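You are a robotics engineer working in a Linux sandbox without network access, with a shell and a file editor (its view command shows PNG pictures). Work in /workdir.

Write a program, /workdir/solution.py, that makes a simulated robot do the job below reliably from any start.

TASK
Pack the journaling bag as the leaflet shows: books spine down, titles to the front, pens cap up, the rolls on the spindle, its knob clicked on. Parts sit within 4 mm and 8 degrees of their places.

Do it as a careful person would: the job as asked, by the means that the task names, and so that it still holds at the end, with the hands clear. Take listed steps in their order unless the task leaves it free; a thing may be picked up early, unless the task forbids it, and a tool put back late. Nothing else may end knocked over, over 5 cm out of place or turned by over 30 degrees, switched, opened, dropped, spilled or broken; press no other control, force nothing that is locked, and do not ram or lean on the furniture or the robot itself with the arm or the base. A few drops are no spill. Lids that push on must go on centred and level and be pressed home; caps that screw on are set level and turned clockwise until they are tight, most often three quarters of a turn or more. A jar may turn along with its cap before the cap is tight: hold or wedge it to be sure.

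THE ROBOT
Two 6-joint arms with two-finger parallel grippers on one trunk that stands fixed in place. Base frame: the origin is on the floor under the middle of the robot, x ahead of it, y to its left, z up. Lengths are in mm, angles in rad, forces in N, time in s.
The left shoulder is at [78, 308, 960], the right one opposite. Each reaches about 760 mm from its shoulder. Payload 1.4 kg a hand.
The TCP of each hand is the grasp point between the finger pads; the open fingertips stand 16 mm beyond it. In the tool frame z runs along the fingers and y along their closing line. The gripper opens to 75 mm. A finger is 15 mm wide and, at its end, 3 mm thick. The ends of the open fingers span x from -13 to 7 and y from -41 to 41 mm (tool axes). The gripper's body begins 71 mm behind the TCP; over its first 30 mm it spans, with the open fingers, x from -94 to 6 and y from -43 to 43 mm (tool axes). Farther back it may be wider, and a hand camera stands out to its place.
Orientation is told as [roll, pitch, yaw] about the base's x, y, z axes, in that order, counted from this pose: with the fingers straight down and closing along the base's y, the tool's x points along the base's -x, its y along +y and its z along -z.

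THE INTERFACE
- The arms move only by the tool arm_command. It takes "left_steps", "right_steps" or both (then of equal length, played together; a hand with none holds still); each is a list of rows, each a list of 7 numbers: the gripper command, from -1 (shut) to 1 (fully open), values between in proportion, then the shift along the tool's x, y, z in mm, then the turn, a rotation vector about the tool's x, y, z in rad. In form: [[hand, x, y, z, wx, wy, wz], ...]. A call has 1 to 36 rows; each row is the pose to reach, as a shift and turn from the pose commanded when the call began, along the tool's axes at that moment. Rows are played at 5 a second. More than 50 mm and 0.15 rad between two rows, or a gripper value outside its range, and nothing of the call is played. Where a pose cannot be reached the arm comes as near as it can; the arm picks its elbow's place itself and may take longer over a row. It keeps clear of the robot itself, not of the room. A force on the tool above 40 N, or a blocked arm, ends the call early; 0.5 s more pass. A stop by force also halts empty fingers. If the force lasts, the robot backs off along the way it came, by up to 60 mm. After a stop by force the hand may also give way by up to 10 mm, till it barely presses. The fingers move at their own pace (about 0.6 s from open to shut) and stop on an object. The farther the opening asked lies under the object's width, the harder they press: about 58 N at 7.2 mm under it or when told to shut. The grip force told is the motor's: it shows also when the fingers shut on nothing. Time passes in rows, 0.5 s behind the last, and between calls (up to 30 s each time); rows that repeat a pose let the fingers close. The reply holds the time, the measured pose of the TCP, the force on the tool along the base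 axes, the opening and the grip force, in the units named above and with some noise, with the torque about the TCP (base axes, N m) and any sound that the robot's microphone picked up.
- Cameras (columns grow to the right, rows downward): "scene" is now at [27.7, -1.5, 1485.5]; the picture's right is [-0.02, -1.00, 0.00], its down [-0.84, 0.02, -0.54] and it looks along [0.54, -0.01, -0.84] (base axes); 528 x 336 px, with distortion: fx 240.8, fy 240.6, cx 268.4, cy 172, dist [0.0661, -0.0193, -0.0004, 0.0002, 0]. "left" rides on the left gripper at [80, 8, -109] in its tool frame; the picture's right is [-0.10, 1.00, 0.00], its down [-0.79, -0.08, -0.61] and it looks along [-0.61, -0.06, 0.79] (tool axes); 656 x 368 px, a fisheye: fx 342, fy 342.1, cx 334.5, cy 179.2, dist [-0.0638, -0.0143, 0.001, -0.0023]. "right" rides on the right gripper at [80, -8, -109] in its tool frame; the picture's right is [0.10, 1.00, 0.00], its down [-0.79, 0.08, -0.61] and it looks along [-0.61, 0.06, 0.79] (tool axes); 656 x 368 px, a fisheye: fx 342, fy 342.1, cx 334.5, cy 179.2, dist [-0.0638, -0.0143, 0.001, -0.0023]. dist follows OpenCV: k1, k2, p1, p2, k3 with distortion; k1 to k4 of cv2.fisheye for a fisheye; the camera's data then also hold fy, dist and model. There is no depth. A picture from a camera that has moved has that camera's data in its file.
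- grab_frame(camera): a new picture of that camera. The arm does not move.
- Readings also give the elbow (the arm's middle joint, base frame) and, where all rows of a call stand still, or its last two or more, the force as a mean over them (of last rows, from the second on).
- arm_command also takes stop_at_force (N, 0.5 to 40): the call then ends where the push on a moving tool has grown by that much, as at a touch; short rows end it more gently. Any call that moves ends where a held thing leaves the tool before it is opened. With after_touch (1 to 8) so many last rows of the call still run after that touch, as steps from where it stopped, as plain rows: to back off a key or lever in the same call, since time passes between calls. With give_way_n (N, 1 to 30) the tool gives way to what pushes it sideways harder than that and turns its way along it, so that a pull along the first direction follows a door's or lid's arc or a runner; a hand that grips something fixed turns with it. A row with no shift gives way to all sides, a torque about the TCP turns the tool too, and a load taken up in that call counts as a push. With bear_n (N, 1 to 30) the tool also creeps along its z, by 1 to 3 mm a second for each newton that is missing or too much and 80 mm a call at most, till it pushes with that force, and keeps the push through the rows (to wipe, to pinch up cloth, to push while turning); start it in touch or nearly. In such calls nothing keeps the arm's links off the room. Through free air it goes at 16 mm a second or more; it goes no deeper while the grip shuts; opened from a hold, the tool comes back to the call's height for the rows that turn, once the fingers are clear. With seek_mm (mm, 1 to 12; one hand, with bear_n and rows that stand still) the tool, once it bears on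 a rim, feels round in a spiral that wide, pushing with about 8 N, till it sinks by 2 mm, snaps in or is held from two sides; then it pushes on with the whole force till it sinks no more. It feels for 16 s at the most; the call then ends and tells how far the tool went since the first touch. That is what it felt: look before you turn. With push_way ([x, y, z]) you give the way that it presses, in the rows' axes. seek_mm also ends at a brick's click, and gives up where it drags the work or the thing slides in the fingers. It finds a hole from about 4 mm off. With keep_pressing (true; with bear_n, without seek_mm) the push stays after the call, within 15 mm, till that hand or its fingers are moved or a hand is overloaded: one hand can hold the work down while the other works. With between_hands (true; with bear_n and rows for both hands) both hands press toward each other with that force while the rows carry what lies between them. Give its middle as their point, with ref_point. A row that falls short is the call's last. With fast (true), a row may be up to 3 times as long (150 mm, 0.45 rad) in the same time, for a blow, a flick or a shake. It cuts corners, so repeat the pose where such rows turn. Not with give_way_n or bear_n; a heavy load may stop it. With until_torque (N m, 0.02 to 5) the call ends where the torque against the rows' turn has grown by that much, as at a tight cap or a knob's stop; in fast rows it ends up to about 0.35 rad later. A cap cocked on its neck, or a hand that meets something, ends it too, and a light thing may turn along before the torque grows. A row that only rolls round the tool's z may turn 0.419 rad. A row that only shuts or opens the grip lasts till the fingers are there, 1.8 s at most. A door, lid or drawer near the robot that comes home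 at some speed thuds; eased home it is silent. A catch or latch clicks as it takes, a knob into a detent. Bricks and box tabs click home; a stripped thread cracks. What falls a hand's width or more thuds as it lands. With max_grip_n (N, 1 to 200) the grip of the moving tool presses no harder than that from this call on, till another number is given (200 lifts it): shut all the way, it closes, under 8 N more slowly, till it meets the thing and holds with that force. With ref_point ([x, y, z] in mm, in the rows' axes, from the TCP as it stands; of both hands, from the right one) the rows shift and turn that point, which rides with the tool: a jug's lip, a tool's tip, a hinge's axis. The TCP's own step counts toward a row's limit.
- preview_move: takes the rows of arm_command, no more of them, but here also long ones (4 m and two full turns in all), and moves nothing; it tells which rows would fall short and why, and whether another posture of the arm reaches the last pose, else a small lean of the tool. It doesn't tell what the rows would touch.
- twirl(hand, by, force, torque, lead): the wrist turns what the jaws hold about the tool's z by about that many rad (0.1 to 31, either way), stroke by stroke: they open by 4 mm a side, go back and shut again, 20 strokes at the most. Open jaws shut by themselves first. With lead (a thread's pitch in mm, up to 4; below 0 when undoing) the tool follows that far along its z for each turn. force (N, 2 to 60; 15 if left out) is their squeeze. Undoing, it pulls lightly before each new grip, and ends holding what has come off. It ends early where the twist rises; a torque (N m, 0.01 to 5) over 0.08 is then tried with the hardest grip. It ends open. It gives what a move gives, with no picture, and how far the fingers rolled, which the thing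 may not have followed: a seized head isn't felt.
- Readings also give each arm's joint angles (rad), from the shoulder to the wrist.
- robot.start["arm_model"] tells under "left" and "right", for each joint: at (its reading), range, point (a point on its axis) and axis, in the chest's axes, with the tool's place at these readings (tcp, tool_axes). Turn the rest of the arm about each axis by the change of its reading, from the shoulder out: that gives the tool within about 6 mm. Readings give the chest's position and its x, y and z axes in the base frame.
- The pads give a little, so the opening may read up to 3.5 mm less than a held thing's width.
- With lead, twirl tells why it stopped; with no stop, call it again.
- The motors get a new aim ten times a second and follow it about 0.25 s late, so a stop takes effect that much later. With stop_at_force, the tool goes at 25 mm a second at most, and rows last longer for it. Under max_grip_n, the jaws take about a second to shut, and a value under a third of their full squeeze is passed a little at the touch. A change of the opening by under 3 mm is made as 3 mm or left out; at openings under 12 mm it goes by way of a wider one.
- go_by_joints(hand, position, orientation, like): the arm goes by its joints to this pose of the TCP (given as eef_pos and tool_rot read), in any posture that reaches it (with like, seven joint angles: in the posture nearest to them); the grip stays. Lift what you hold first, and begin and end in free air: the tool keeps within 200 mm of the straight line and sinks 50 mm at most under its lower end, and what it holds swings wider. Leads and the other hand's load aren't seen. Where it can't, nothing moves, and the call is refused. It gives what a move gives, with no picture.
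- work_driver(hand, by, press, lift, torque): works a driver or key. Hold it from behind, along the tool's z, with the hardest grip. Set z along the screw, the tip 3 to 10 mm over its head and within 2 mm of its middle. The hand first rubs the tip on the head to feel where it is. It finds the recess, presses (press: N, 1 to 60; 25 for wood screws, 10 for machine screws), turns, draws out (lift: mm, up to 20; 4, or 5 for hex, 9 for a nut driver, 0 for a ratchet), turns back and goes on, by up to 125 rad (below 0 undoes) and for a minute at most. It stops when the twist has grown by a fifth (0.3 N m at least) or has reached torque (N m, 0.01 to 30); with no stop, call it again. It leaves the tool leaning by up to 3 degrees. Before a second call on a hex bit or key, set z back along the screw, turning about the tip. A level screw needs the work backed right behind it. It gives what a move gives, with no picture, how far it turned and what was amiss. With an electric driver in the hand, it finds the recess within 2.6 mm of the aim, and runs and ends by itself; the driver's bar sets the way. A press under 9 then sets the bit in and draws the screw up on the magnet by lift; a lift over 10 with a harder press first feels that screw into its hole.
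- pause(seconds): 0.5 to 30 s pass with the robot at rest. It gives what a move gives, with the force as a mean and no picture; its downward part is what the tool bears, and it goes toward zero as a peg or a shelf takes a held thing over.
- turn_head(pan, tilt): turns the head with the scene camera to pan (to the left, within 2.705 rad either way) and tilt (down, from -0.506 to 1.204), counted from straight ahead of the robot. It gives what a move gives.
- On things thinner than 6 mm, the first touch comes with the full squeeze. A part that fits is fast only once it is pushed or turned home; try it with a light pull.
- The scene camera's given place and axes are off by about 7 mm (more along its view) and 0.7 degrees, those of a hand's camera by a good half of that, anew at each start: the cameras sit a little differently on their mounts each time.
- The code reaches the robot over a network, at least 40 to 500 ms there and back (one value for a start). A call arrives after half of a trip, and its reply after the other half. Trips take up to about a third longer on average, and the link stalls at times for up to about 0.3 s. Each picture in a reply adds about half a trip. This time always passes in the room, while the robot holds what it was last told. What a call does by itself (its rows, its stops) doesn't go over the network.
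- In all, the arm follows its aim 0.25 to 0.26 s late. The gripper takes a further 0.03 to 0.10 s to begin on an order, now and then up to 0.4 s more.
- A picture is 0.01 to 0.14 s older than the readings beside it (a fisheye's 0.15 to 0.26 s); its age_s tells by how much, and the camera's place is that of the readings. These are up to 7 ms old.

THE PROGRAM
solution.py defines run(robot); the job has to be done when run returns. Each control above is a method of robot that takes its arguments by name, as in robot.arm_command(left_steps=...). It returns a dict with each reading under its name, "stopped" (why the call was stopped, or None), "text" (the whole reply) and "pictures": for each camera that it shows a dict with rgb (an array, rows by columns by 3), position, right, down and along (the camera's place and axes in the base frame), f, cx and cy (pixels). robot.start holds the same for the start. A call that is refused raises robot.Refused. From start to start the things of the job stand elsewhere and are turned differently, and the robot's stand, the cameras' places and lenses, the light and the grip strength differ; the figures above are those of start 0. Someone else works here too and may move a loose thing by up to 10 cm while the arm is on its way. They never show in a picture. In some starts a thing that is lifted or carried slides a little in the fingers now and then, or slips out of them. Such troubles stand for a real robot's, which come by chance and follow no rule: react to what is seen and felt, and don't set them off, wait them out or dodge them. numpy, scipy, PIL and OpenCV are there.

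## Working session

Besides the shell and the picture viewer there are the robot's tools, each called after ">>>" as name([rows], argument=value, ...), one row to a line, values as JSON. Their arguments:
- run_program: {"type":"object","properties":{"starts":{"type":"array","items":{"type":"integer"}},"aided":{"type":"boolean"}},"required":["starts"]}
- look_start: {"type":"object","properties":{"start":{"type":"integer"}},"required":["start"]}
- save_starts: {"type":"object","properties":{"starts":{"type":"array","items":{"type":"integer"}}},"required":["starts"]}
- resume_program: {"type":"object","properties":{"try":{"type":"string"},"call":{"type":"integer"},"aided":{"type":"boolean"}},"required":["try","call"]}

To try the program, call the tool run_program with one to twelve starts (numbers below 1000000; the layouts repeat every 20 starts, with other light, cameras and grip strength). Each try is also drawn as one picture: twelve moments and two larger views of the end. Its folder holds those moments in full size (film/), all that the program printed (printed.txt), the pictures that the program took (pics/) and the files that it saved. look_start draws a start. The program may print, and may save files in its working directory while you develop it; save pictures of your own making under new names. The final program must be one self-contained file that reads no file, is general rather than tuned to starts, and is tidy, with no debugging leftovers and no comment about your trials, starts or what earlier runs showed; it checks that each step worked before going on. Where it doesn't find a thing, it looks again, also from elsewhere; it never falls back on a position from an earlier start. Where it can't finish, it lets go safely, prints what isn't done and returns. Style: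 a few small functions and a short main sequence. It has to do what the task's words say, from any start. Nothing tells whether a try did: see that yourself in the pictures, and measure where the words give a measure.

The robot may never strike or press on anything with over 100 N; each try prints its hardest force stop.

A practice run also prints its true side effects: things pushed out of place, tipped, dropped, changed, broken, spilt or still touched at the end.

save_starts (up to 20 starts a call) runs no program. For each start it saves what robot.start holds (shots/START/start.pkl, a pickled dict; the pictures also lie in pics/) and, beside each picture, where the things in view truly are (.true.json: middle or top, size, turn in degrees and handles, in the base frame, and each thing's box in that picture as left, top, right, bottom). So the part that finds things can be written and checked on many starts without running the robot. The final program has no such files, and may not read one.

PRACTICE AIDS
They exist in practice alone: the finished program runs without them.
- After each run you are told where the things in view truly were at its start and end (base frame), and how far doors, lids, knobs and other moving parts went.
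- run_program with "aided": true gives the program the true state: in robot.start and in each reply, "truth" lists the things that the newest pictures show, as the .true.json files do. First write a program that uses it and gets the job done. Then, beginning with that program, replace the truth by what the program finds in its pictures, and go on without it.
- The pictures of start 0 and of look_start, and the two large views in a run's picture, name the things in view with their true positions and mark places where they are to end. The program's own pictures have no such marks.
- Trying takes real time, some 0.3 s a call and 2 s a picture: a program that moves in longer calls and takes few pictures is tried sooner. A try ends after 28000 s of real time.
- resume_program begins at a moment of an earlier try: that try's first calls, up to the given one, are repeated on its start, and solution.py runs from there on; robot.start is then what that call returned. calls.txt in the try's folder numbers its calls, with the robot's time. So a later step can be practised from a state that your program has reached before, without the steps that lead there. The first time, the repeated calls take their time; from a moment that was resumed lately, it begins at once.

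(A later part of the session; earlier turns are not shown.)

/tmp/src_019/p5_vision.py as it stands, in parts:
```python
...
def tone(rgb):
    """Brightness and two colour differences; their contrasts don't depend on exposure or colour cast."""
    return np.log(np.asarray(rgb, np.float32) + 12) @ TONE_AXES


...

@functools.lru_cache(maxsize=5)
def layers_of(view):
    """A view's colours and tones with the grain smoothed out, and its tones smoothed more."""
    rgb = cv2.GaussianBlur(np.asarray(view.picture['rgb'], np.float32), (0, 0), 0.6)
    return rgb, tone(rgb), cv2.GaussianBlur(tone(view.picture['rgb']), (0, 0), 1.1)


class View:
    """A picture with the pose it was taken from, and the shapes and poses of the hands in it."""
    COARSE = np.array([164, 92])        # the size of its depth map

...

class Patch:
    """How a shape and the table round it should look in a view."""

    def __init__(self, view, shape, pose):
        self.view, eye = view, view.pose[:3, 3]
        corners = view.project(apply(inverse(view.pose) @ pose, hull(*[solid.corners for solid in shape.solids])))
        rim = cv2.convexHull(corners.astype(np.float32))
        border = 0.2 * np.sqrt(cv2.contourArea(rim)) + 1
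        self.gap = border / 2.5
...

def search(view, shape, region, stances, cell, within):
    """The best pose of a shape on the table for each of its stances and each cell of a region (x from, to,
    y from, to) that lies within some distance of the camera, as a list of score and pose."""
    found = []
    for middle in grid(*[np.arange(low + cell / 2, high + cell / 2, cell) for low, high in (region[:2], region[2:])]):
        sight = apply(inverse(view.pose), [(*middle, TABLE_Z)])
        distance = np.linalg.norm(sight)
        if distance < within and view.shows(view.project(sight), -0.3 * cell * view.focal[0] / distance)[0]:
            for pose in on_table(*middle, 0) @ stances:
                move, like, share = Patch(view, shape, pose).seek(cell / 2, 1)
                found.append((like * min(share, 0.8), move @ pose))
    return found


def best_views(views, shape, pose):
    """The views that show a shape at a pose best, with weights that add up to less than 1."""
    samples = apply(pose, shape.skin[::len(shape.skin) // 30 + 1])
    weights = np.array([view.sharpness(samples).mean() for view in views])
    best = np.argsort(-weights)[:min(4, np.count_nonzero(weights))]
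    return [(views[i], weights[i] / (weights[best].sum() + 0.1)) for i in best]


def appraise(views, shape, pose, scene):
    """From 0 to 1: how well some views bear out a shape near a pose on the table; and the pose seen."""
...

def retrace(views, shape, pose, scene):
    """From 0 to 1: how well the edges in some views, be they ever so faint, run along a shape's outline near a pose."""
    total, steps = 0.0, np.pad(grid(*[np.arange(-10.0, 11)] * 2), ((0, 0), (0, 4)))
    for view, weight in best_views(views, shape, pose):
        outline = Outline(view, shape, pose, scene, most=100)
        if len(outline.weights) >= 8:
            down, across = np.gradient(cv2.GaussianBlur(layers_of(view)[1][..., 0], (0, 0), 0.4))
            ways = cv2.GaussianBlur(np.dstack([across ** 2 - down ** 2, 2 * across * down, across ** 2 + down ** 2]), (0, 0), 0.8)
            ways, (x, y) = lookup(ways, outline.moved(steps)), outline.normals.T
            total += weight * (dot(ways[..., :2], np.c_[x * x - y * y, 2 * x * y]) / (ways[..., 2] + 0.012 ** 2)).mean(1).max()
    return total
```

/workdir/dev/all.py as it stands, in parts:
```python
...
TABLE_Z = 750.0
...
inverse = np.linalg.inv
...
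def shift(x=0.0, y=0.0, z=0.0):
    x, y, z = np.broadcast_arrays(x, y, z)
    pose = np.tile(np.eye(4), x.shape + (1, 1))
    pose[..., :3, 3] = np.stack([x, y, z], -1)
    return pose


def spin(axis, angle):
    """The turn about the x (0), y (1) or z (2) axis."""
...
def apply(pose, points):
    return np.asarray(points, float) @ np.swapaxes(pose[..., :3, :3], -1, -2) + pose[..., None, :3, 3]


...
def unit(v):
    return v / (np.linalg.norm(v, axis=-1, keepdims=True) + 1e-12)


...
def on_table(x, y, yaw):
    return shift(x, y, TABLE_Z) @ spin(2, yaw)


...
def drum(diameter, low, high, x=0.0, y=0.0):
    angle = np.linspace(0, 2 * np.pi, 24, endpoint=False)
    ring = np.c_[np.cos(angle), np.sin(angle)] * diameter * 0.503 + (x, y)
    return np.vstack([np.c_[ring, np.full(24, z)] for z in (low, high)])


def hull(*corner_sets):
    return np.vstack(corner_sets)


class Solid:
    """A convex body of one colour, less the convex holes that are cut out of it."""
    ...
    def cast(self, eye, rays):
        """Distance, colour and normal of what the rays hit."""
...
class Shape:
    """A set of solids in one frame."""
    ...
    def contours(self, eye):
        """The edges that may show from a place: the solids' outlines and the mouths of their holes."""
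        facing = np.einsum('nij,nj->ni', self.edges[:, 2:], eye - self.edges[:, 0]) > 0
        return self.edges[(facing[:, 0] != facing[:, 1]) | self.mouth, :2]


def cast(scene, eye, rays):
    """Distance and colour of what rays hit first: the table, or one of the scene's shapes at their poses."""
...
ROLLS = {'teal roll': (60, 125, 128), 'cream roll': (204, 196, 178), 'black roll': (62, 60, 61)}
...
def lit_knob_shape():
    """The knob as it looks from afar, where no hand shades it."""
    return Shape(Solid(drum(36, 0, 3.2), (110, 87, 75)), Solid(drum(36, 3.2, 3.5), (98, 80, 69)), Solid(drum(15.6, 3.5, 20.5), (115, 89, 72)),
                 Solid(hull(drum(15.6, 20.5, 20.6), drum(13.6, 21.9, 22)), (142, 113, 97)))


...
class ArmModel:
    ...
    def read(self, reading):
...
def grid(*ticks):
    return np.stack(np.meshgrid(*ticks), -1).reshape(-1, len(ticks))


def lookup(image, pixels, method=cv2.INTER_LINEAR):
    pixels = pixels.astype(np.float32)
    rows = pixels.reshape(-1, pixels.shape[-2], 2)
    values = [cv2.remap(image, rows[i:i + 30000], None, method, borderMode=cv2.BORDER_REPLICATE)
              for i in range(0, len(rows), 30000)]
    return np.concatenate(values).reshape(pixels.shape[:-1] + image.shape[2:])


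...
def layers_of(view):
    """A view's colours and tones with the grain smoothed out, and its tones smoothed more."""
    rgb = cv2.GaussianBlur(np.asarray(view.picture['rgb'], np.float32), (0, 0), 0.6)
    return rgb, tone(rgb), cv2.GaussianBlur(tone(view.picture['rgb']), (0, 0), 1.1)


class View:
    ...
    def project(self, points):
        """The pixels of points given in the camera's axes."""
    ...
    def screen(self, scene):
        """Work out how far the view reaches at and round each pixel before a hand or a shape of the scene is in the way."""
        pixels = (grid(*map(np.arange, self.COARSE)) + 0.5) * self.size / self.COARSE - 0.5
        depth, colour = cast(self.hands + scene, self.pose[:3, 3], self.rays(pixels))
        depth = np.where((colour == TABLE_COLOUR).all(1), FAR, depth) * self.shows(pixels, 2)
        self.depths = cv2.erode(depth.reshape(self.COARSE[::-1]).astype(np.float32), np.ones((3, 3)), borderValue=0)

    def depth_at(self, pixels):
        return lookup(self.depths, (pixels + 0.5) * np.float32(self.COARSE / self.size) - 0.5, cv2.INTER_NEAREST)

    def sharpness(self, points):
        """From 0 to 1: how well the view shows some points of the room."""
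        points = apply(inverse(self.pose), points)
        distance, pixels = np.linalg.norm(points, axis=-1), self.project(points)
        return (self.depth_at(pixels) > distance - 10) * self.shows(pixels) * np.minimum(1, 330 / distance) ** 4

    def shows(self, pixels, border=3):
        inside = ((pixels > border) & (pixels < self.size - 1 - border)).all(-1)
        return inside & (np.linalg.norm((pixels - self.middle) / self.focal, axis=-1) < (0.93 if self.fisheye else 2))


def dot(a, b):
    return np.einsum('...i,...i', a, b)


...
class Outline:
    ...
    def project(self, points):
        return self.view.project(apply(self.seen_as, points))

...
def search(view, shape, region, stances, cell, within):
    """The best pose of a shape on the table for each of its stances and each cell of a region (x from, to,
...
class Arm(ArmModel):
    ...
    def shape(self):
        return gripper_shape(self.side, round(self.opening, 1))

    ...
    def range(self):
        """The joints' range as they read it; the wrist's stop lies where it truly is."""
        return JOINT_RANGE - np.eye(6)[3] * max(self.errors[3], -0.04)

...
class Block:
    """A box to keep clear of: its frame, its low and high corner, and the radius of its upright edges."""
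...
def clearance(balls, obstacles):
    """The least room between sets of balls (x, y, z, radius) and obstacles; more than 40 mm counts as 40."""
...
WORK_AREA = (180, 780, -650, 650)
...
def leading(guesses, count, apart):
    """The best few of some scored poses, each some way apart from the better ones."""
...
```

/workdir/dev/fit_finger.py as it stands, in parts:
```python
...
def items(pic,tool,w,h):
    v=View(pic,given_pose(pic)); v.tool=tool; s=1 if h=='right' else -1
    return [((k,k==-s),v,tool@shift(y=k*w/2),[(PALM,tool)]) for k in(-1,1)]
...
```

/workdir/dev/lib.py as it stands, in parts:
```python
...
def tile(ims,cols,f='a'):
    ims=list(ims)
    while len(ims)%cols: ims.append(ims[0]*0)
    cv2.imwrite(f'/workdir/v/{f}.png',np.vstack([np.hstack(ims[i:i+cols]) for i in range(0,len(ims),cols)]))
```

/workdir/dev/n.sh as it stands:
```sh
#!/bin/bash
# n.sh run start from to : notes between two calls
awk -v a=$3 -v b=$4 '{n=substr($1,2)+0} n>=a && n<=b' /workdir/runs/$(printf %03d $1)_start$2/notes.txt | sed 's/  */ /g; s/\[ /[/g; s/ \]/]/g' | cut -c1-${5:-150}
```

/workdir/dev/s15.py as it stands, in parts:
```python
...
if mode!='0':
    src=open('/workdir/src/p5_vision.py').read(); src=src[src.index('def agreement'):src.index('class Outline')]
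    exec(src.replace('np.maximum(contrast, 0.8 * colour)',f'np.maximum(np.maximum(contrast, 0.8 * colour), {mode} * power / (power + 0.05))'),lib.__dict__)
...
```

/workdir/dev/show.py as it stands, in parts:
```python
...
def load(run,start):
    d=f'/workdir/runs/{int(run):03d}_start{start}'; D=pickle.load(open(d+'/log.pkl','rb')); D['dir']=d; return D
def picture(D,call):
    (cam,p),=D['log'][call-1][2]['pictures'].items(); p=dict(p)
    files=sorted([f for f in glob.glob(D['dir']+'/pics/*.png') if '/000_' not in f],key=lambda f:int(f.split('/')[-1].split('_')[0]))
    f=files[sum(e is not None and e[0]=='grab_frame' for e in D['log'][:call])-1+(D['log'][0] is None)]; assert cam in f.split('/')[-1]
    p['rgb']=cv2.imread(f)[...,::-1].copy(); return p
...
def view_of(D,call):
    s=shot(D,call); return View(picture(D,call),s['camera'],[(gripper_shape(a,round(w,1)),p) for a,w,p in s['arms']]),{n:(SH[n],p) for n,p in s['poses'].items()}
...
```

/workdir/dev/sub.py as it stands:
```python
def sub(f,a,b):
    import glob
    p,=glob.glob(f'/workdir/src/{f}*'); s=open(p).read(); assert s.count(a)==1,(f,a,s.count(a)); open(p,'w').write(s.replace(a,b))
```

View /workdir/v/a.png

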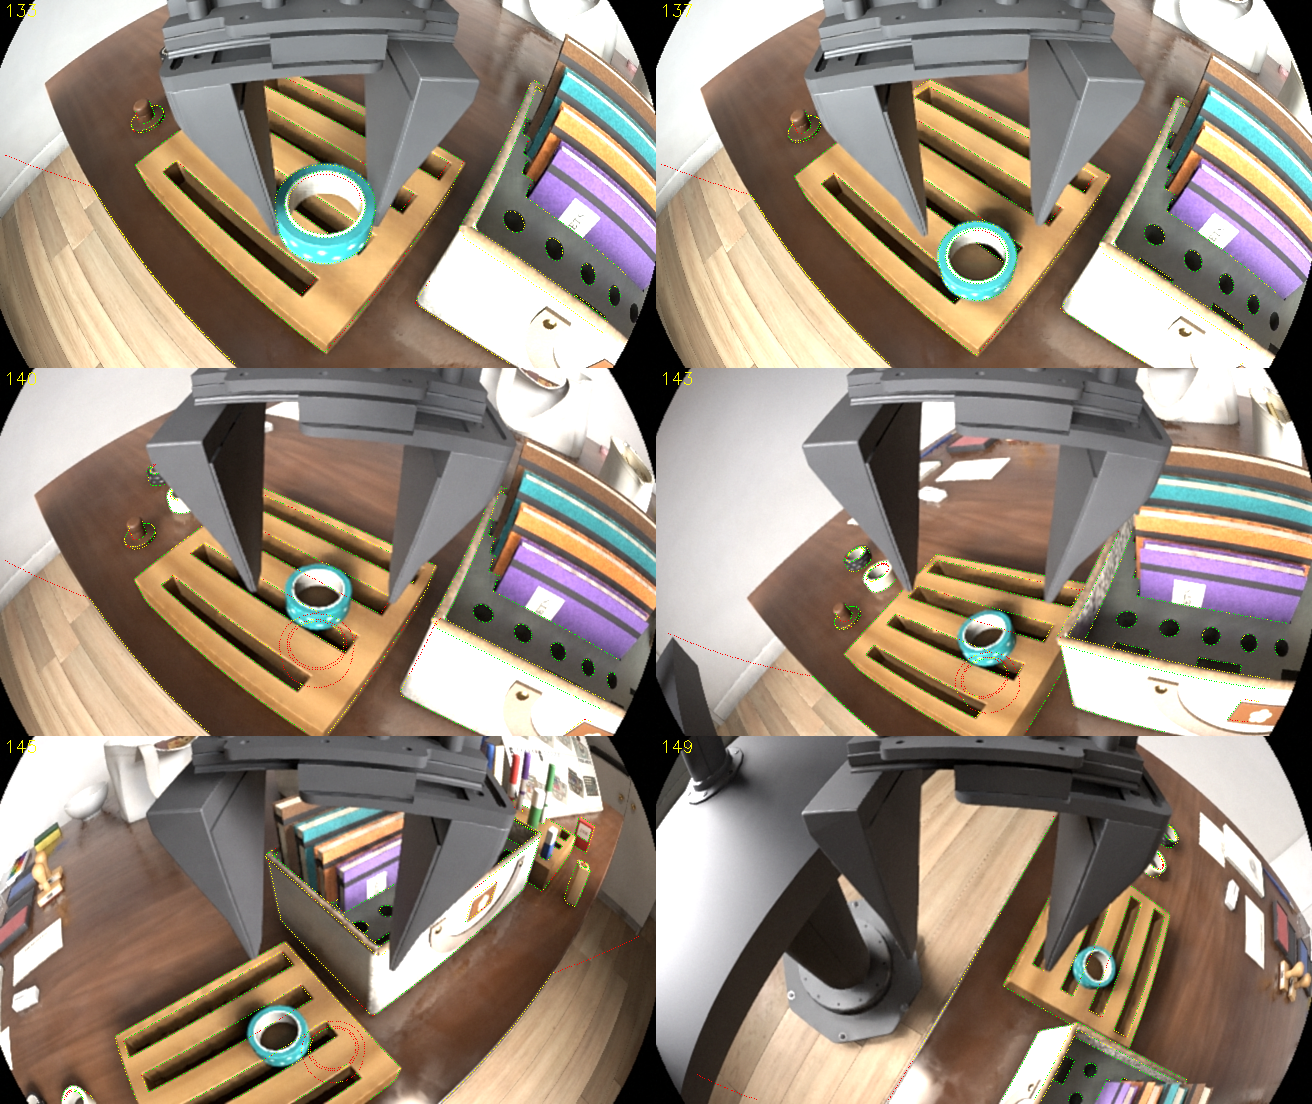

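```bash
cd /workdir/dev; export OMP_NUM_THREADS=1 OPENBLAS_NUM_THREADS=1; cat > s42.py <<'E'
import pickle,glob,re,numpy as np
for f in sorted(glob.glob('/workdir/runs/*/log.pkl')):
    try: D=pickle.load(open(f,'rb'))
    except Exception as e: continue
    if not isinstance(D,dict) or 'log' not in D: continue
    grips=0; out=[]; z0=None
    for i,e in enumerate(D['log'],1):
        if e is None: continue
        n,kw,r=e[:3]
        if n!='arm_command': continue
        a='left' if 'left_steps' in kw else 'right'
        if 'max_grip_n' in kw: grips+=1; z0=r[a+'_eef_pos'][2]; t0=r['time_s']; ig=i
        s=str(r.get('stopped'))
        if 'left the' in s or 'thud' in str(r.get('heard')): out.append(f"call {i} grip#{grips}@{ig} t={r['time_s']:.0f} dt={r['time_s']-t0:.1f} lift={r[a+'_eef_pos'][2]-z0:.0f} w={r[a+'_gripper_width']} {s[:150]} {r.get('heard')}")
    print(f.split('/')[-2],grips,*out,sep='\n    ' if out else ' ')
E
python s42.py 2>&1 | paste -sd' ' | sed 's/     /\n    /g' | cut -c1-900
```

```text
Traceback (most recent call last):   File "/workdir/dev/s42.py", line 9, in <module>
```

```bash
cd /workdir/dev; export OMP_NUM_THREADS=1 OPENBLAS_NUM_THREADS=1; sed -i 's/if e is None: continue/if not isinstance(e,tuple): continue/' s42.py; python s42.py 2>&1 | paste -sd' ' | sed 's/     /\n    /g' | cut -c1-900
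```

```text
005_start5 0 008_start13 0 010_start13 0 013_start13 0 014_start20 0 014_start21 0 014_start22 0 Traceback (most recent call last):   File "/workdir/dev/s42.py", line 14, in <module>
    if 'left the' in s or 'thud' in str(r.get('heard')): out.append(f"call {i} grip#{grips}@{ig} t={r['time_s']:.0f} dt={r['time_s']-t0:.1f} lift={r[a+'_eef_pos'][2]-z0:.0f} w={r[a+'_gripper_width']} {s[:150]} {r.get('heard')}")
    
    
    
    
    
    
    
    
    
    
    
    
    
    
    
    
    
        ^^ NameError: name 'ig' is not defined. Did you mean: 'i'?
```

```bash
cd /workdir/dev; export OMP_NUM_THREADS=1 OPENBLAS_NUM_THREADS=1; sed -i "s/if 'max_grip_n' in kw: grips+=1/was=shut.get(a); shut[a]=kw[a+'_steps'][-1][0]<-.99\n        if shut[a] and not was: grips+=1/; s/grips=0; out/shut={}; grips=0; out/" s42.py; python s42.py 2>&1 | paste -sd' ' | sed 's/     /\n    /g' | cut -c1-900
```

```text
005_start5 0 008_start13 0 010_start13 6 013_start13 0 014_start20 5 014_start21 4 014_start22 4 014_start23
    4
    call 68 grip#2@67 t=167 dt=1.5 lift=32 w=0.0 stopped in row 6 (left hand): the held thing left the tool; the commanded pose is now the measured one None 014_start24 4 014_start25 4 014_start26 1 014_start27 4 015_start28 6 015_start29 5 015_start30 6 015_start31 6 015_start32 6 015_start34 2 015_start35 6 016_start33 2 016_start36
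    11
    call 232 grip#9@217 t=594 dt=29.8 lift=200 w=60.2 None thud 016_start37 10 016_start38 5 016_start40
    10
    call 97 grip#3@96 t=269 dt=2.1 lift=36 w=0.0 stopped in row 5 (right hand): the held thing left the tool; the commanded pose is now the measured one None
    call 237 grip#6@226 t=678 dt=24.0 lift=135 w=61.0 None thud 016_start43 11 017_start41 9 017_start42 8 017_start44 7 017_start45 8 017_start46 8 017_start47 12 017_start49
    8
    call 246 grip#8@223 t=577 dt=45.3 lift=270 w=16.7 None thud, thud 018_start41 9 019_start50 11 019_start51 20 019_start52
    9
    call 217 grip#9@213 t=498 dt=11.3 lift=32 w=16.6 None thud 019_start53 20 019_start54 14 019_start55 18 019_start56
    21
    call 195 grip#8@192 t=452 dt=3.9 lift=36 w=0.0 stopped in row 4 (left hand): the held thing left the tool; the commanded pose is now the measured one None
    call 251 grip#11@251 t=581 dt=0.0 lift=0 w=0.0 stopped in row 3 (left hand): the held thing left the tool; the commanded pose is now the measured one None 019_start57
    9
    call 217 grip#9@210 t=540 dt=20.0 lift=167 w=17.2 None thud, thud, thud, thud 019_start58 18 019_start59 9
```

```bash
cd /workdir/dev; export OMP_NUM_THREADS=1 OPENBLAS_NUM_THREADS=1; ./n.sh 19 58 0 40 120 | grep -v "appraise.* \(3\|4\)[0-9] " | cut -c1-110 | tail -42; rm -f ../v/a.png; python show.py 19 58 3 0.66 -n $(./n.sh 19 58 0 39 | grep "look l" | sed 's/\[\([0-9]*\)\].*/\1/')
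```

```text
[9] look l bag:0.66/2790/19.5 rack:0.33/326/5.8
[12] look l bag:0.68/2729/6.2 block:0.51/211/1.1 leafle:0.61/140/3.2
[14] look l bag:0.62/1712/6.7 rack:0.34/512/1.1
[16] look l bag:0.58/3320/1.7 rack:0.52/112/0.3 block:0.47/221/0.9 leafle:0.37>0.42/426/10.1
[18] look l rack:0.40/634/2.6
[20] look l bag:0.48/1949/2.2 rack:0.36/706/1.1
[22] look l bag:0.49/581/2.5 rack:0.41/400/2.6 block:0.44/96/1.6 leafle:0.49/99/0.3
[26] look r bag:0.60/2480/13.6 block:0.40/256/2.0
[28] look r bag:0.57/2952/2.6 block:0.42/193/0.6 leafle:0.59/64/0.4
[30] look r bag:0.48/1788/2.0 block:0.46/781/1.0
[32] look r bag:0.58/3337/4.4 rack:0.43/264/0.9
[34] look r bag:0.44/550/5.5 block:0.42/751/1.7 leafle:0.55/245/3.5
[37] look r bag:0.57/2022/1.3 block:0.35/291/0.7
[39] look r bag:0.51/1301/3.4 rack:0.31>0.34/82/3.2 block:0.45/677/1.0 leafle:0.80/746/3.0
[39] appraise 12 22 0.58 [466.2 367.6]
[39] appraise 12 22 0.31 [551.8 482.4]
[39] appraise 12 22 0.48 [369.4 373.5]
[39] appraise 12 22 0.32 [552.3 482.1]
[39] appraise 12 22 0.50 [551.1 482.]
[39] appraise 12 21 0.25 [673.7 -414.4]
[39] found teal roll [466.2 367.6] 0.0
[39] found cream roll [369.4 373.5] 3.0
[39] found black roll [551.1 482.] -11.0
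[39] MISSING knob [0. 0.] 0.0
[39] found correction roller [378. -34.2] 67.0
[39] found peg stamp [398.2 -405.6] 31.0
[39] found ink pad [340.4 -269.4] 108.0
[39] ===== ticket album
[39] PLAN ticket album left 1.2 w10 [-3.1 -0. 73.4] [0.4 0. -0.9] bag [-45. -0.8]
```

View /workdir/v/a.png

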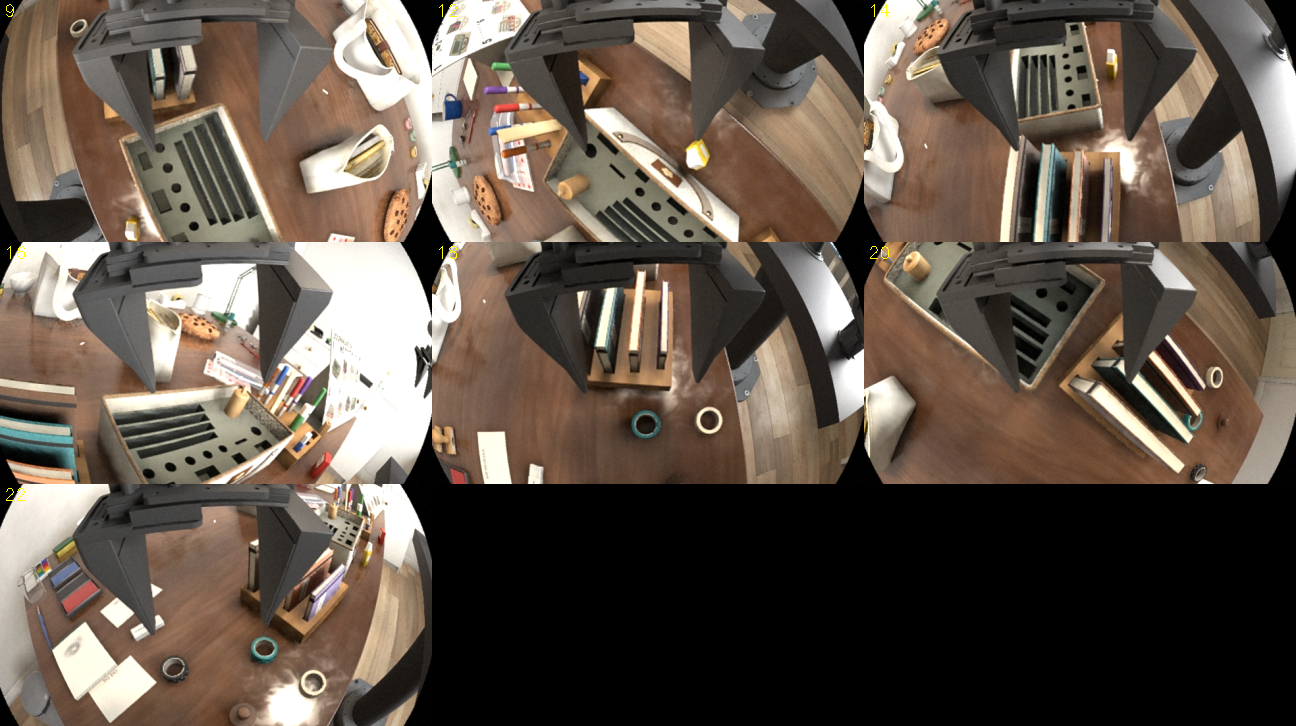

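```bash
cd /workdir/dev; cat sv.py; ls /workdir/runs | tr '\n' ' '; for d in /workdir/runs/01[6-9]*; do echo -n "${d##*/}: "; grep -E "(found|MISSING) knob" $d/notes.txt | tr '\n' ' ' | sed 's/  */ /g'; echo; done
```

```text
# survey data of runs 14/15
from lib import *
SH={'bag':bag_shape(),'rack':rack_shape(),'block':block_shape()}|part_shapes()
def survey(d):
    D=pickle.load(open(d+'/log.pkl','rb')); last=int(glob.glob(d+'/ck_*.pkl')[0].split('_')[-1][:-4]); V=[]
    for s in D['shots']:
        if s['call']>last: break
        p=dict(list(D['log'][s['call']-1][2]['pictures'].values())[0]); p['rgb']=cv2.imdecode(p['rgb'],1)
        V.append((s,p))
    T={}
    for e in [(0,0,D['start'])]+D['log'][:last]:
        for t in e[2].get('truth',[]) if e else []:
            T.setdefault(t['name'] if 'name' in t else t,t)
    return V,T,D
DIRS=sorted(glob.glob('/workdir/runs/01[45]_*'))
if __name__=='__main__':
    for d in DIRS:
        V,T,D=survey(d); print(d[-11:],len(V),len(T))
        if d==DIRS[0] or d==DIRS[-1]:
            for k,t in T.items(): print('  ',str(t)[:200])
def views_of(d):
    V,T,D=survey(d); views=[]
    for s,p in V[1:]:
        v=View(p,s['camera']); v.hands=[(gripper_shape(a,round(w,1)),q) for a,w,q in s['arms']]; views.append(v)
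    return views,{n:q for n,q in V[-1][0]['poses'].items()},T
KNOB={20:(414,335),21:(509,464),22:(318,437),23:(335,506),24:(485,542),25:(293,446),26:(296,371),27:(498,239),28:(353,345),29:(389,533),30:(392,269),31:(356,488),32:(299,452),34:(480,480),35:(460,543)}
002_start1 003_start0 004_start0 005_start5 006_start5 007_start13 008_start13 009_start13 010_start13 011_start13 012_start0 012_start15 012_start7 013_start13 014_start20 014_start21 014_start22 014_start23 014_start24 014_start25 014_start26 014_start27 015_start28 015_start29 015_start30 015_start31 015_start32 015_start34 015_start35 016_start33 016_start36 016_start37 016_start38 016_start40 016_start43 017_start41 017_start42 017_start44 017_start45 017_start46 017_start47 017_start49 018_start41 019_start50 019_start51 019_start52 019_start53 019_start54 019_start55 019_start56 019_start57 019_start58 019_start59 016_start33: [60] MISSING knob [0. 0.] 0.0 
016_start36: [55] found knob [268.1 528.5] -2.0 
016_start37: [68] MISSING knob [0. 0.] 0.0 
016_start38: [61] MISSING knob [0. 0.] 0.0 
016_start40: [55] MISSING knob [0. 0.] 0.0 
016_start43: [51] MISSING knob [0. 0.] 0.0 
017_start41: [48] found knob [503.4 464. ] -2.0 
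017_start42: [49] found knob [322.4 440.8] -5.0 
017_start44: [62] MISSING knob [0. 0.] 0.0 [195] MISSING knob [0. 0.] 0.0 [206] MISSING knob [0. 0.] 0.0 [216] MISSING knob [0. 0.] 0.0 [226] MISSING knob [0. 0.] 0.0 [236] MISSING knob [0. 0.] 0.0 [263] MISSING knob [0. 0.] 0.0 [289] MISSING knob [0. 0.] 0.0 
017_start45: [48] found knob [290.3 437.2] -6.0 
017_start46: [51] found knob [298.9 369.3] -13.0 
017_start47: [55] found knob [500. 242.8] 4.0 [282] found knob [499. 241.9] 3.0 
017_start49: [53] found knob [390.2 530.3] -6.0 
018_start41: 
019_start50: [47] found knob [377.7 264.6] 6.0 
019_start51: [48] found knob [352.4 484.4] -6.0 
019_start52: [57] found knob [289.2 449.2] -16.0 
019_start53: [50] found knob [324.9 461.8] -4.0 
019_start54: [41] found knob [474.4 480.2] -4.0 
019_start55: [48] found knob [456.4 530.1] 4.0 
019_start56: [56] found knob [269.7 525.6] -3.0 
019_start57: [53] found knob [298. 479.8] -1.0 
019_start58: [39] MISSING knob [0. 0.] 0.0 [216] MISSING knob [0. 0.] 0.0 [252] MISSING knob [0. 0.] 0.0 
019_start59: [50] found knob [289.4 476.6] -3.0 
```

```bash
cd /workdir/dev; export OMP_NUM_THREADS=1 OPENBLAS_NUM_THREADS=1; cat > kd.py <<'E'
# survey views of runs 16..19 with the knob's true place
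from show import *
KN={0:(414,335),1:(505,464),2:(320,439),3:(335,506),4:(485,542),5:(291,440),6:(298,370),7:(499,242),8:(353,345),9:(390,531),10:(380,265),11:(353,485),12:(291,450),13:(325,462),14:(475,480),15:(457,532),16:(269,527),17:(298,480),18:(450,480),19:(289,477)}
SETS=[(16,s) for s in (33,36,37,38,40,43)]+[(17,s) for s in (41,42,44,45,46,47,49)]+[(19,s) for s in range(50,60)]
def kviews(run,start,a=None,b=None):
    D=load(run,start); last=min(int(f.split('_')[-1][:-4]) for f in glob.glob(D['dir']+'/ck_*.pkl')); V=[]
    for s in D['shots']:
        if (a or 0)<=s['call']<=(b or last):
            v,sc=view_of(D,s['call'])
            if v.fisheye: v.call=s['call']; v.sc=sc; V.append(v)
    scene=[x for n,x in V[-1].sc.items() if n!='knob']
    for v in V: v.screen(scene)
    return V,scene
if __name__=='__main__':
    ims=[]
    for run,s in SETS:
        try: V,scene=kviews(run,s)
        except Exception as e: print(run,s,repr(e)[:80]); continue
        p=np.array([(*KN[s%20],TABLE_Z+8)]); w=[v.sharpness(p)[0] for v in V]
        for i in np.argsort(w)[::-1][:3]:
            v=V[i]; q=apply(inverse(v.pose),p); at=v.project(q)[0]; r=int(342*45/np.linalg.norm(q))
            im=cv2.resize(cv2.getRectSubPix(v.picture['rgb'][...,::-1].copy(),(2*r,2*r),tuple(map(float,at))),(140,140),interpolation=cv2.INTER_CUBIC)[::-1,::-1].copy()*(w[i]>0)
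            cv2.putText(im,f'{s}:{v.call} {w[i]:.2f}',(2,12),0,.42,(0,255,255),1); ims.append(im)
    tile(ims,9)
E
rm -f ../v/a.png; python kd.py
```

```text
(no output)
```

View /workdir/v/a.png

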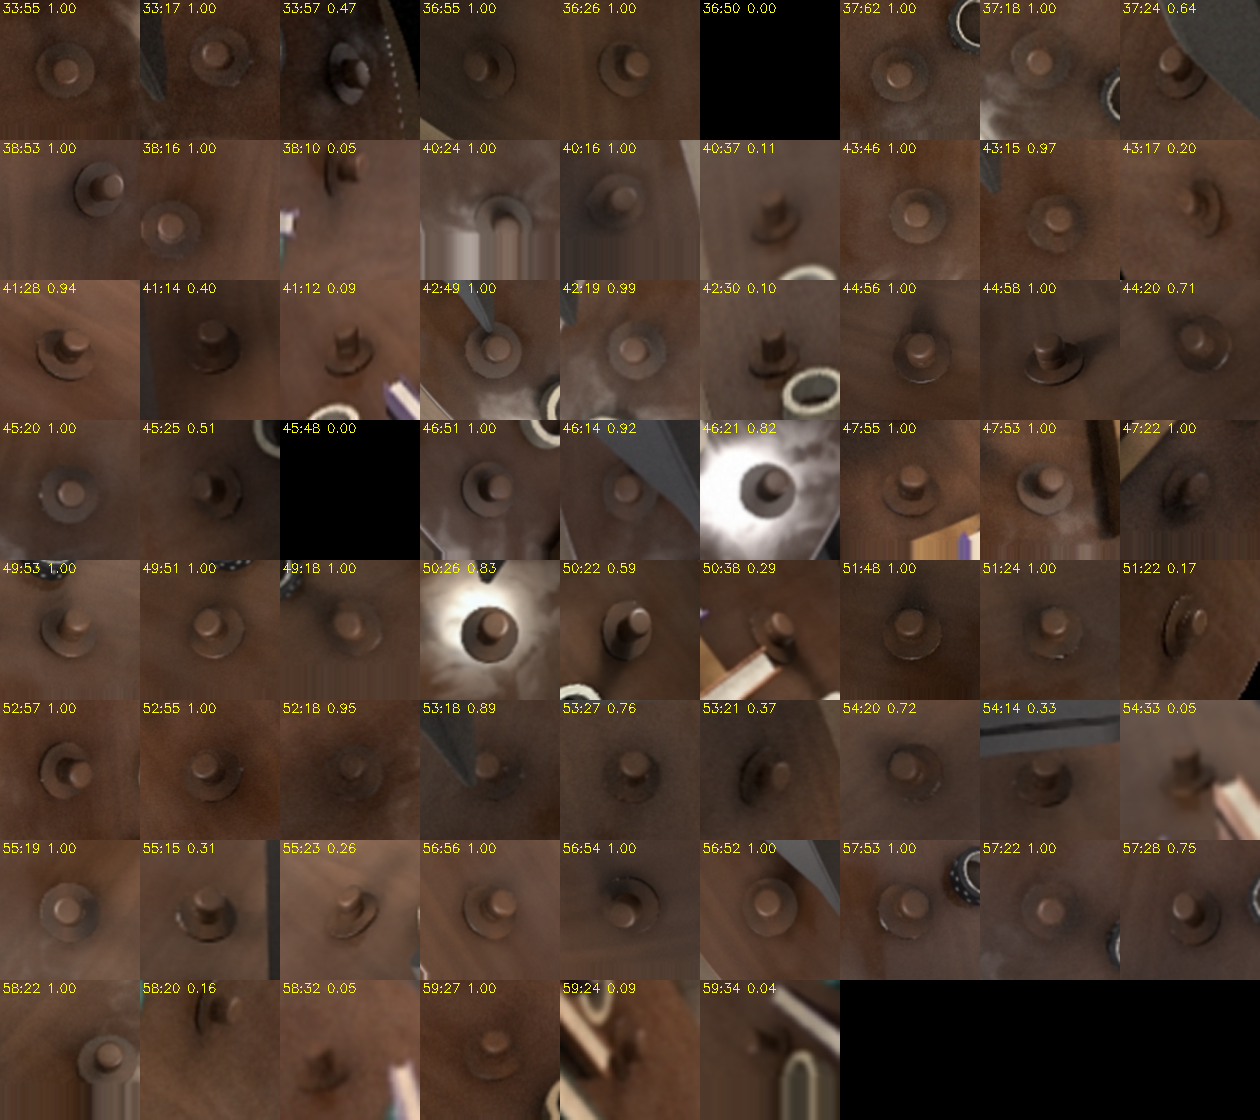

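```bash
cd /workdir/dev; export OMP_NUM_THREADS=1 OPENBLAS_NUM_THREADS=1; sed -i 's/18:(450,480)/18:(470,503)/' kd.py; cat > s43.py <<'E'
from kd import *
import lib
def ways_of(view):
    down, across = np.gradient(cv2.GaussianBlur(layers_of(view)[1][..., 0], (0, 0), 0.4))
    w = cv2.GaussianBlur(np.dstack([across ** 2 - down ** 2, 2 * across * down, across ** 2 + down ** 2]), (0, 0), 0.8)
    return w[...,:2]/(w[...,2:]+0.012**2)
K=Shape(Solid(drum(37, 0, 3.4), (110, 87, 75)), Solid(drum(15.8, 3.4, 20.5), (60, 50, 40)), Solid(hull(drum(15.8, 20.5, 20.6), drum(13.8, 21.9, 22)), (142, 113, 97)))
def tsearch(view,shape,cell=60,within=520):
    W=ways_of(view); out=[]; steps=np.pad(grid(*[np.arange(-cell/2,cell/2,1.5)]*2),((0,0),(0,4)))
    for m in grid(np.arange(180+cell/2,780,cell),np.arange(-650+cell/2,650,cell)):
        sight = apply(inverse(view.pose), [(*m, TABLE_Z)]); d=np.linalg.norm(sight)
        if d>within or not view.shows(view.project(sight),-30)[0]: continue
        pose=on_table(*m,0); A=inverse(view.pose)@pose
        pts,runs=np.swapaxes(shape.contours(inverse(A)[:3,3])[::2],0,1)
        depth,_=cast([(shape,pose)],view.pose[:3,3],unit(apply(pose,pts)-view.pose[:3,3])); vis=depth>np.linalg.norm(apply(A,pts),axis=1)-1
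        pts,runs=pts[vis],runs[vis]; P=lambda x:view.project(apply(A,x)); px=P(pts); t=P(pts+runs)-px; L=np.linalg.norm(t,axis=1); x,y=unit(t).T
        sl=np.stack([P(pts+e)-px for e in np.eye(3)[:2]]); pix=np.float32(px+np.tensordot(steps[:,:2],sl,1))
        ok=view.depth_at(pix)>d-30
        sc=(dot(lookup(W,pix),np.c_[y*y-x*x,-2*x*y])*ok)@L/L.sum(); i=sc.argmax(); out.append((sc[i],on_table(*(m+steps[i,:2]),0)))
    return out
if __name__=='__main__':
  for run,s in SETS[int(sys.argv[1])::2]:
    V,scene=kviews(run,s); T=np.array(KN[s%20]); t0=time.time()
    B=[Block(p,sh.low*(1,1,0),sh.high) for n,(sh,p) in V[-1].sc.items() if n not in('knob','leaflet')]
    A=[g for v in V for g in search(v,lit_knob_shape(),WORK_AREA,spin(2,[0]),100,520)]; t1=time.time()
    C=[g for v in V for g in tsearch(v,K)]; t2=time.time(); o=f'{s} '
    for G in A,C:
        L=leading(G,14,20); sc=[[g[0] for g in G if g[1] is p][0] for p in L]; tr=[np.linalg.norm(p[:2,3]-T)<16 for p in L]
        fr=[clearance(np.c_[apply(p,[(0,0,10)]),0],B)>2 for p in L]
        o+=f"| rank {tr.index(True) if any(tr) else -1:2d} true {max([a for a,t in zip(sc,tr) if t],default=0):.2f} false {max([a for a,t,f in zip(sc,tr,fr) if not t and f],default=0):.2f} "
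    print(o,[p[:2,3].round() for p,t,f in zip(L,tr,fr) if f][:3],f'{t1-t0:.1f} {t2-t1:.1f}',flush=True)
E
python s43.py 0 > /tmp/o0 & python s43.py 1 > /tmp/o1; wait; sort /tmp/o0 /tmp/o1 | sed 's/array//g'
```

```text
33 | rank  1 true 0.41 false 0.41 | rank  0 true 0.76 false 0.56  [([326., 464.]), ([500., 205.]), ([ 453., -420.])] 8.0 8.3
36 | rank  0 true 0.42 false 0.32 | rank  0 true 0.72 false 0.67  [([268., 528.]), ([312., 424.]), ([380., 462.])] 7.7 7.6
37 | rank  0 true 0.42 false 0.37 | rank  0 true 0.70 false 0.49  [([291., 480.]), ([423., 162.]), ([ 334., -473.])] 8.5 8.2
38 | rank -1 true 0.00 false 0.45 | rank -1 true 0.00 false 0.75  [([426., 468.]), ([ 642., -342.]), ([ 706., -260.])] 8.8 8.7
40 | rank  5 true 0.30 false 0.33 | rank  3 true 0.53 false 0.45  [([418., 325.]), ([414.,  73.]), ([ 586., -426.])] 8.0 8.5
41 | rank  0 true 0.46 false 0.37 | rank  2 true 0.62 false 0.75  [([546., 372.]), ([458., 385.]), ([506., 464.])] 6.6 7.1
42 | rank  1 true 0.33 false 0.36 | rank  0 true 0.77 false 0.69  [([322., 436.]), ([333., 374.]), ([438., 484.])] 5.9 6.1
43 | rank  0 true 0.39 false 0.38 | rank  0 true 0.77 false 0.47  [([339., 502.]), ([446., 361.]), ([ 344., -472.])] 6.4 8.4
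44 | rank  9 true 0.28 false 0.32 | rank  0 true 0.69 false 0.53  [([483., 534.]), ([328.,  67.]), ([504., 356.])] 8.6 10.1
45 | rank  0 true 0.48 false 0.30 | rank  0 true 0.73 false 0.66  [([291., 438.]), ([302., 370.]), ([432., 476.])] 5.1 5.8
46 | rank  0 true 0.48 false 0.32 | rank  0 true 0.81 false 0.40  [([300., 370.]), ([267.,  73.]), ([ 580., -344.])] 6.8 7.0
47 | rank  0 true 0.49 false 0.36 | rank  1 true 0.68 false 0.40  [([501., 246.]), ([ 384., -554.]), ([ 716., -422.])] 7.0 7.4
49 | rank  1 true 0.37 false 0.39 | rank  1 true 0.68 false 0.49  [([392., 529.]), ([ 318., -335.]), ([ 476., -449.])] 6.4 7.0
50 | rank  8 true 0.28 false 0.34 | rank  0 true 0.84 false 0.71  [([378., 265.]), ([470., 349.]), ([446., 266.])] 6.0 6.2
51 | rank  3 true 0.31 false 0.33 | rank  1 true 0.62 false 0.47  [([352., 482.]), ([510.,  46.]), ([ 582., -344.])] 6.2 7.2
52 | rank  0 true 0.38 false 0.33 | rank  0 true 0.76 false 0.49  [([290., 450.]), ([ 232., -374.]), ([ 680., -347.])] 6.8 7.3
53 | rank  0 true 0.44 false 0.35 | rank  1 true 0.67 false 0.73  [([308., 366.]), ([326., 460.]), ([410., 436.])] 6.4 7.1
54 | rank  0 true 0.35 false 0.30 | rank  1 true 0.71 false 0.81  [([506., 370.]), ([474., 478.]), ([426., 348.])] 5.5 6.9
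55 | rank  0 true 0.39 false 0.37 | rank  2 true 0.72 false 0.79  [([552., 430.]), ([482., 460.]), ([456., 530.])] 6.3 7.1
56 | rank  0 true 0.45 false 0.33 | rank  0 true 0.76 false 0.59  [([270., 529.]), ([500., 250.]), ([ 537., -296.])] 7.1 7.5
57 | rank  0 true 0.41 false 0.30 | rank  3 true 0.61 false 0.68  [([358., 488.]), ([270., 376.]), ([296., 480.])] 6.6 7.7
58 | rank -1 true 0.00 false 0.30 | rank -1 true 0.00 false 0.65  [([372., 370.]), ([426., 470.]), ([464., 373.])] 5.6 5.7
59 | rank  0 true 0.44 false 0.33 | rank  3 true 0.54 false 0.55  [([ 228., -430.]), ([288., 474.]), ([400., 516.])] 5.6 6.3
```

```bash
cd /workdir/dev; export OMP_NUM_THREADS=1 OPENBLAS_NUM_THREADS=1; sed -i 's/18:(470,503)/18:(426,469)/' kd.py; python - <<'E'
from sub import sub
sub('p5','''@functools.lru_cache(maxsize=5)
def layers_of(view):''','''@functools.lru_cache(maxsize=5)
def grain_of(view):
    """Which way the edges run at each pixel, be they ever so faint: cosine and sine of twice their angle."""
    down, across = np.gradient(cv2.GaussianBlur(layers_of(view)[1][..., 0], (0, 0), 0.4))
    ways = cv2.GaussianBlur(np.dstack([down ** 2 - across ** 2, -2 * across * down, across ** 2 + down ** 2]), (0, 0), 0.8)
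    return ways[..., :2] / (ways[..., 2:] + 0.012 ** 2)


@functools.lru_cache(maxsize=5)
def layers_of(view):''')
s=open('/workdir/src/p5_vision.py').read()
a=s.index('class Patch:'); 
new='''class Pattern:
    """Some points of a shape as a view should show them; `points` are in the camera's axes."""
    view = points = gap = None

    def seek(self, reach, fineness):
        """The shift along the table, up to `reach` either way, after which the picture is most like
        the pattern; that likeness, up to 1; and the share of the pattern that is in sight."""
        view = self.view
        pixels = view.project(self.points)
        slopes = np.stack([view.project(self.points + way) - pixels for way in view.pose[:2, :3]])
        count = 2 * reach * np.linalg.norm(slopes[:, 0], axis=1).max() * fineness / self.gap
        shifts = grid(*[np.linspace(-reach, reach, int(count) + 2)] * 2)
        pixels = pixels.astype(np.float32) + np.tensordot(shifts.astype(np.float32), slopes.astype(np.float32), 1)
        in_sight = (view.depth_at(pixels) > np.linalg.norm(self.points, axis=1) - 10).astype(np.float32)
        like, share = self.likeness(pixels, in_sight), in_sight.mean(1)
        best = (like * np.minimum(share, 0.8)).argmax()
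        return shift(*shifts[best]), like[best], share[best]


class Patch(Pattern):
    """The colours of a shape and of the table round it."""

    def __init__(self, view, shape, pose):
        self.view, eye = view, view.pose[:3, 3]
        corners = view.project(apply(inverse(view.pose) @ pose, hull(*[solid.corners for solid in shape.solids])))
        rim = cv2.convexHull(corners.astype(np.float32))
        border = 0.2 * np.sqrt(cv2.contourArea(rim)) + 1
        self.gap = border / 2.5
        pixels = grid(*[np.arange(low - border, high + border, self.gap) for low, high in zip(corners.min(0), corners.max(0))])
        rays = view.rays(pixels[[cv2.pointPolygonTest(rim, pixel, True) > -border for pixel in pixels.tolist()]])
        distance, colour = cast([(shape, pose)], eye, rays)
        self.points, self.tones = apply(inverse(view.pose), eye + rays * distance[:, None]), tone(colour)

    def likeness(self, pixels, weights):
        seen, count = lookup(layers_of(self.view)[2], pixels) * weights[..., None], weights.sum(1) + 1e-3
        own, other = weights @ self.tones, seen.sum(1)
        shared = seen.reshape(len(seen), -1) @ self.tones.ravel() - dot(own, other) / count
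        power = weights @ dot(self.tones, self.tones) + dot(seen, seen).sum(1) - (dot(own, own) + dot(other, other)) / count
        return 2 * shared / (power + 1e-3 * count + 1e-3)


class Trace(Pattern):
    """The run of a shape's edges; this finds one that has the table's own colour."""

    def __init__(self, view, shape, pose):
        self.view, self.gap, seen_as = view, 1.6, inverse(view.pose) @ pose
        points, runs = np.swapaxes(shape.contours(inverse(seen_as)[:3, 3])[::2], 0, 1)
        sights = apply(pose, points) - view.pose[:3, 3]
        shown = cast([(shape, pose)], view.pose[:3, 3], unit(sights))[0] > np.linalg.norm(sights, axis=1) - 1
        self.points = apply(seen_as, points[shown])
        x, y = (view.project(apply(seen_as, (points + runs)[shown])) - view.project(self.points)).T
        length = np.hypot(x, y) + 1e-6
        self.ways = np.c_[x * x - y * y, 2 * x * y] / length[:, None] / length.sum()

    def likeness(self, pixels, weights):
        return dot(dot(lookup(grain_of(self.view), pixels), self.ways), weights)


'''
s=s[:a]+new+s[s.index('def search('):s.index('def retrace')]+'''def retrace(views, shape, pose):
    """From 0 to 1: how well the edges in some views run along a shape's outline near a pose; and the pose seen."""
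    seen = [(weight, *Trace(view, shape, pose).seek(10, 1.5)) for view, weight in best_views(views, shape, pose)]
    poses = [(0.0, pose)] + [(weight * like ** 3, move @ pose) for weight, move, like, _ in seen]
    return sum(weight * like for weight, _, like, _ in seen), max(poses, key=lambda entry: entry[0])[1]
'''
s=s.replace('def search(view, shape, region, stances, cell, within):','def search(view, shape, region, stances, cell, within, pattern=Patch):').replace('Patch(view, shape, pose).seek(cell / 2, 1)','pattern(view, shape, pose).seek(cell / 2, 1)')
open('/workdir/src/p5_vision.py','w').write(s)
E
cat > s44.py <<'E'
from kd import *
K=Shape(Solid(drum(37, 0, 3.4), (100, 80, 68)), Solid(drum(15.8, 3.4, 20.5), (92, 74, 64)), Solid(hull(drum(15.8, 20.5, 20.6), drum(13.8, 21.9, 22)), (125, 100, 85)))
for run,s in SETS[int(sys.argv[1])::2]:
    V,scene=kviews(run,s); T=np.array(KN[s%20]); t0=time.time()
    rolls=[]
    for n in ROLLS:
        G=[g for v in V[:8] for g in search(v,SH[n],(180,780,100,650),spin(2,[0]),100,520)]; rolls.append(max([appraise(V,SH[n],p,scene) for p in leading(G,4,20)],key=lambda e:e[0])[1]); 
    B=[Block(p,sh.low*(1,1,0),sh.high) for sh,p in [x for n,x in V[-1].sc.items() if n not in('knob','leaflet')]+[(SH['teal roll'],p) for p in rolls]]
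    t0=time.time(); G=[g for v in V for g in search(v,K,WORK_AREA,spin(2,[0]),70,520,Trace)]; t1=time.time()
    L=[p for p in leading(G,14,20) if clearance(np.c_[apply(p,[(0,0,10)]),0],B)>2]; tr=np.array([np.linalg.norm(p[:2,3]-T)<16 for p in L])
    S=[]
    for p in L:
        a,p=retrace(V,K,p); S.append((a,appraise(V,K,p,scene)[0],appraise(V,lit_knob_shape(),p,scene)[0]))
    S=np.array(S); S=np.c_[S,(S[:,0]+S[:,1])/2,(S[:,0]+S[:,2])/2]
    print(s,np.flatnonzero(tr),'true',S[tr].max(0,initial=0),'false',S[~tr].max(0,initial=0),L[np.where(tr,0,S[:,0]).argmax()][:2,3].round(),f'{t1-t0:.1f}',flush=True)
E
python s44.py 0 > /tmp/o0 & python s44.py 1 > /tmp/o1; wait; sort /tmp/o0 /tmp/o1 | sed 's/array//g'
```

```text
33 [0] true [0.64 0.38 0.48 0.51 0.56] false [0.34 0.26 0.2  0.28 0.25] [ 576. -349.] 5.4
36 [0] true [0.65 0.47 0.52 0.56 0.59] false [0.37 0.25 0.29 0.27 0.29] [ 539. -296.] 5.1
37 [0] true [0.6  0.46 0.52 0.53 0.56] false [0.32 0.24 0.22 0.25 0.24] [ 339. -336.] 5.4
38 [0] true [0.65 0.45 0.49 0.55 0.57] false [0.35 0.19 0.21 0.24 0.23] [ 643. -343.] 6.1
40 [0] true [0.43 0.34 0.41 0.38 0.42] false [0.32 0.16 0.15 0.22 0.22] [ 653. -528.] 6.0
41 [0] true [0.52 0.47 0.52 0.5  0.52] false [0.33 0.22 0.25 0.27 0.28] [ 386. -126.] 4.4
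42 [0] true [0.69 0.44 0.47 0.56 0.58] false [0.32 0.25 0.23 0.27 0.26] [ 386. -526.] 4.0
43 [0] true [0.65 0.46 0.55 0.56 0.6 ] false [0.33 0.2  0.16 0.25 0.24] [ 530. -369.] 5.0
44 [0] true [0.65 0.28 0.34 0.46 0.5 ] false [0.31 0.2  0.18 0.23 0.22] [ 652. -290.] 5.9
45 [0] true [0.6  0.49 0.57 0.54 0.58] false [0.32 0.17 0.19 0.23 0.24] [ 518. -354.] 3.4
46 [0] true [0.69 0.45 0.46 0.57 0.58] false [0.35 0.19 0.16 0.27 0.25] [ 579. -345.] 4.4
47 [0] true [0.6  0.45 0.46 0.53 0.53] false [0.31 0.19 0.18 0.24 0.24] [ 748. -391.] 4.4
49 [0] true [0.6  0.37 0.47 0.49 0.54] false [0.35 0.16 0.18 0.24 0.24] [ 587. -248.] 4.2
50 [0] true [0.66 0.31 0.27 0.49 0.46] false [0.4  0.2  0.22 0.28 0.29] [ 592. -200.] 3.4
51 [0] true [0.55 0.3  0.4  0.42 0.48] false [0.38 0.17 0.18 0.26 0.27] [509.  50.] 4.2
52 [0] true [0.52 0.42 0.46 0.47 0.49] false [0.36 0.2  0.17 0.24 0.25] [ 537. -295.] 4.9
53 [0] true [0.46 0.46 0.53 0.46 0.49] false [0.44 0.18 0.19 0.3  0.31] [ 289. -491.] 4.3
54 [0] true [0.59 0.3  0.4  0.44 0.49] false [0.36 0.17 0.21 0.25 0.28] [611. -90.] 3.5
55 [0] true [0.6  0.42 0.48 0.51 0.54] false [0.36 0.18 0.19 0.26 0.27] [647. 525.] 4.1
56 [0] true [0.62 0.4  0.47 0.51 0.55] false [0.28 0.17 0.21 0.23 0.24] [ 704. -329.] 4.9
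57 [0] true [0.58 0.44 0.48 0.51 0.53] false [0.32 0.21 0.23 0.24 0.26] [539. 479.] 4.7
58 [0] true [0.51 0.38 0.42 0.45 0.47] false [0.34 0.18 0.19 0.26 0.27] [ 414. -402.] 3.5
59 [0] true [0.43 0.31 0.4  0.37 0.41] false [0.34 0.17 0.24 0.24 0.28] [ 229. -429.] 4.3
```

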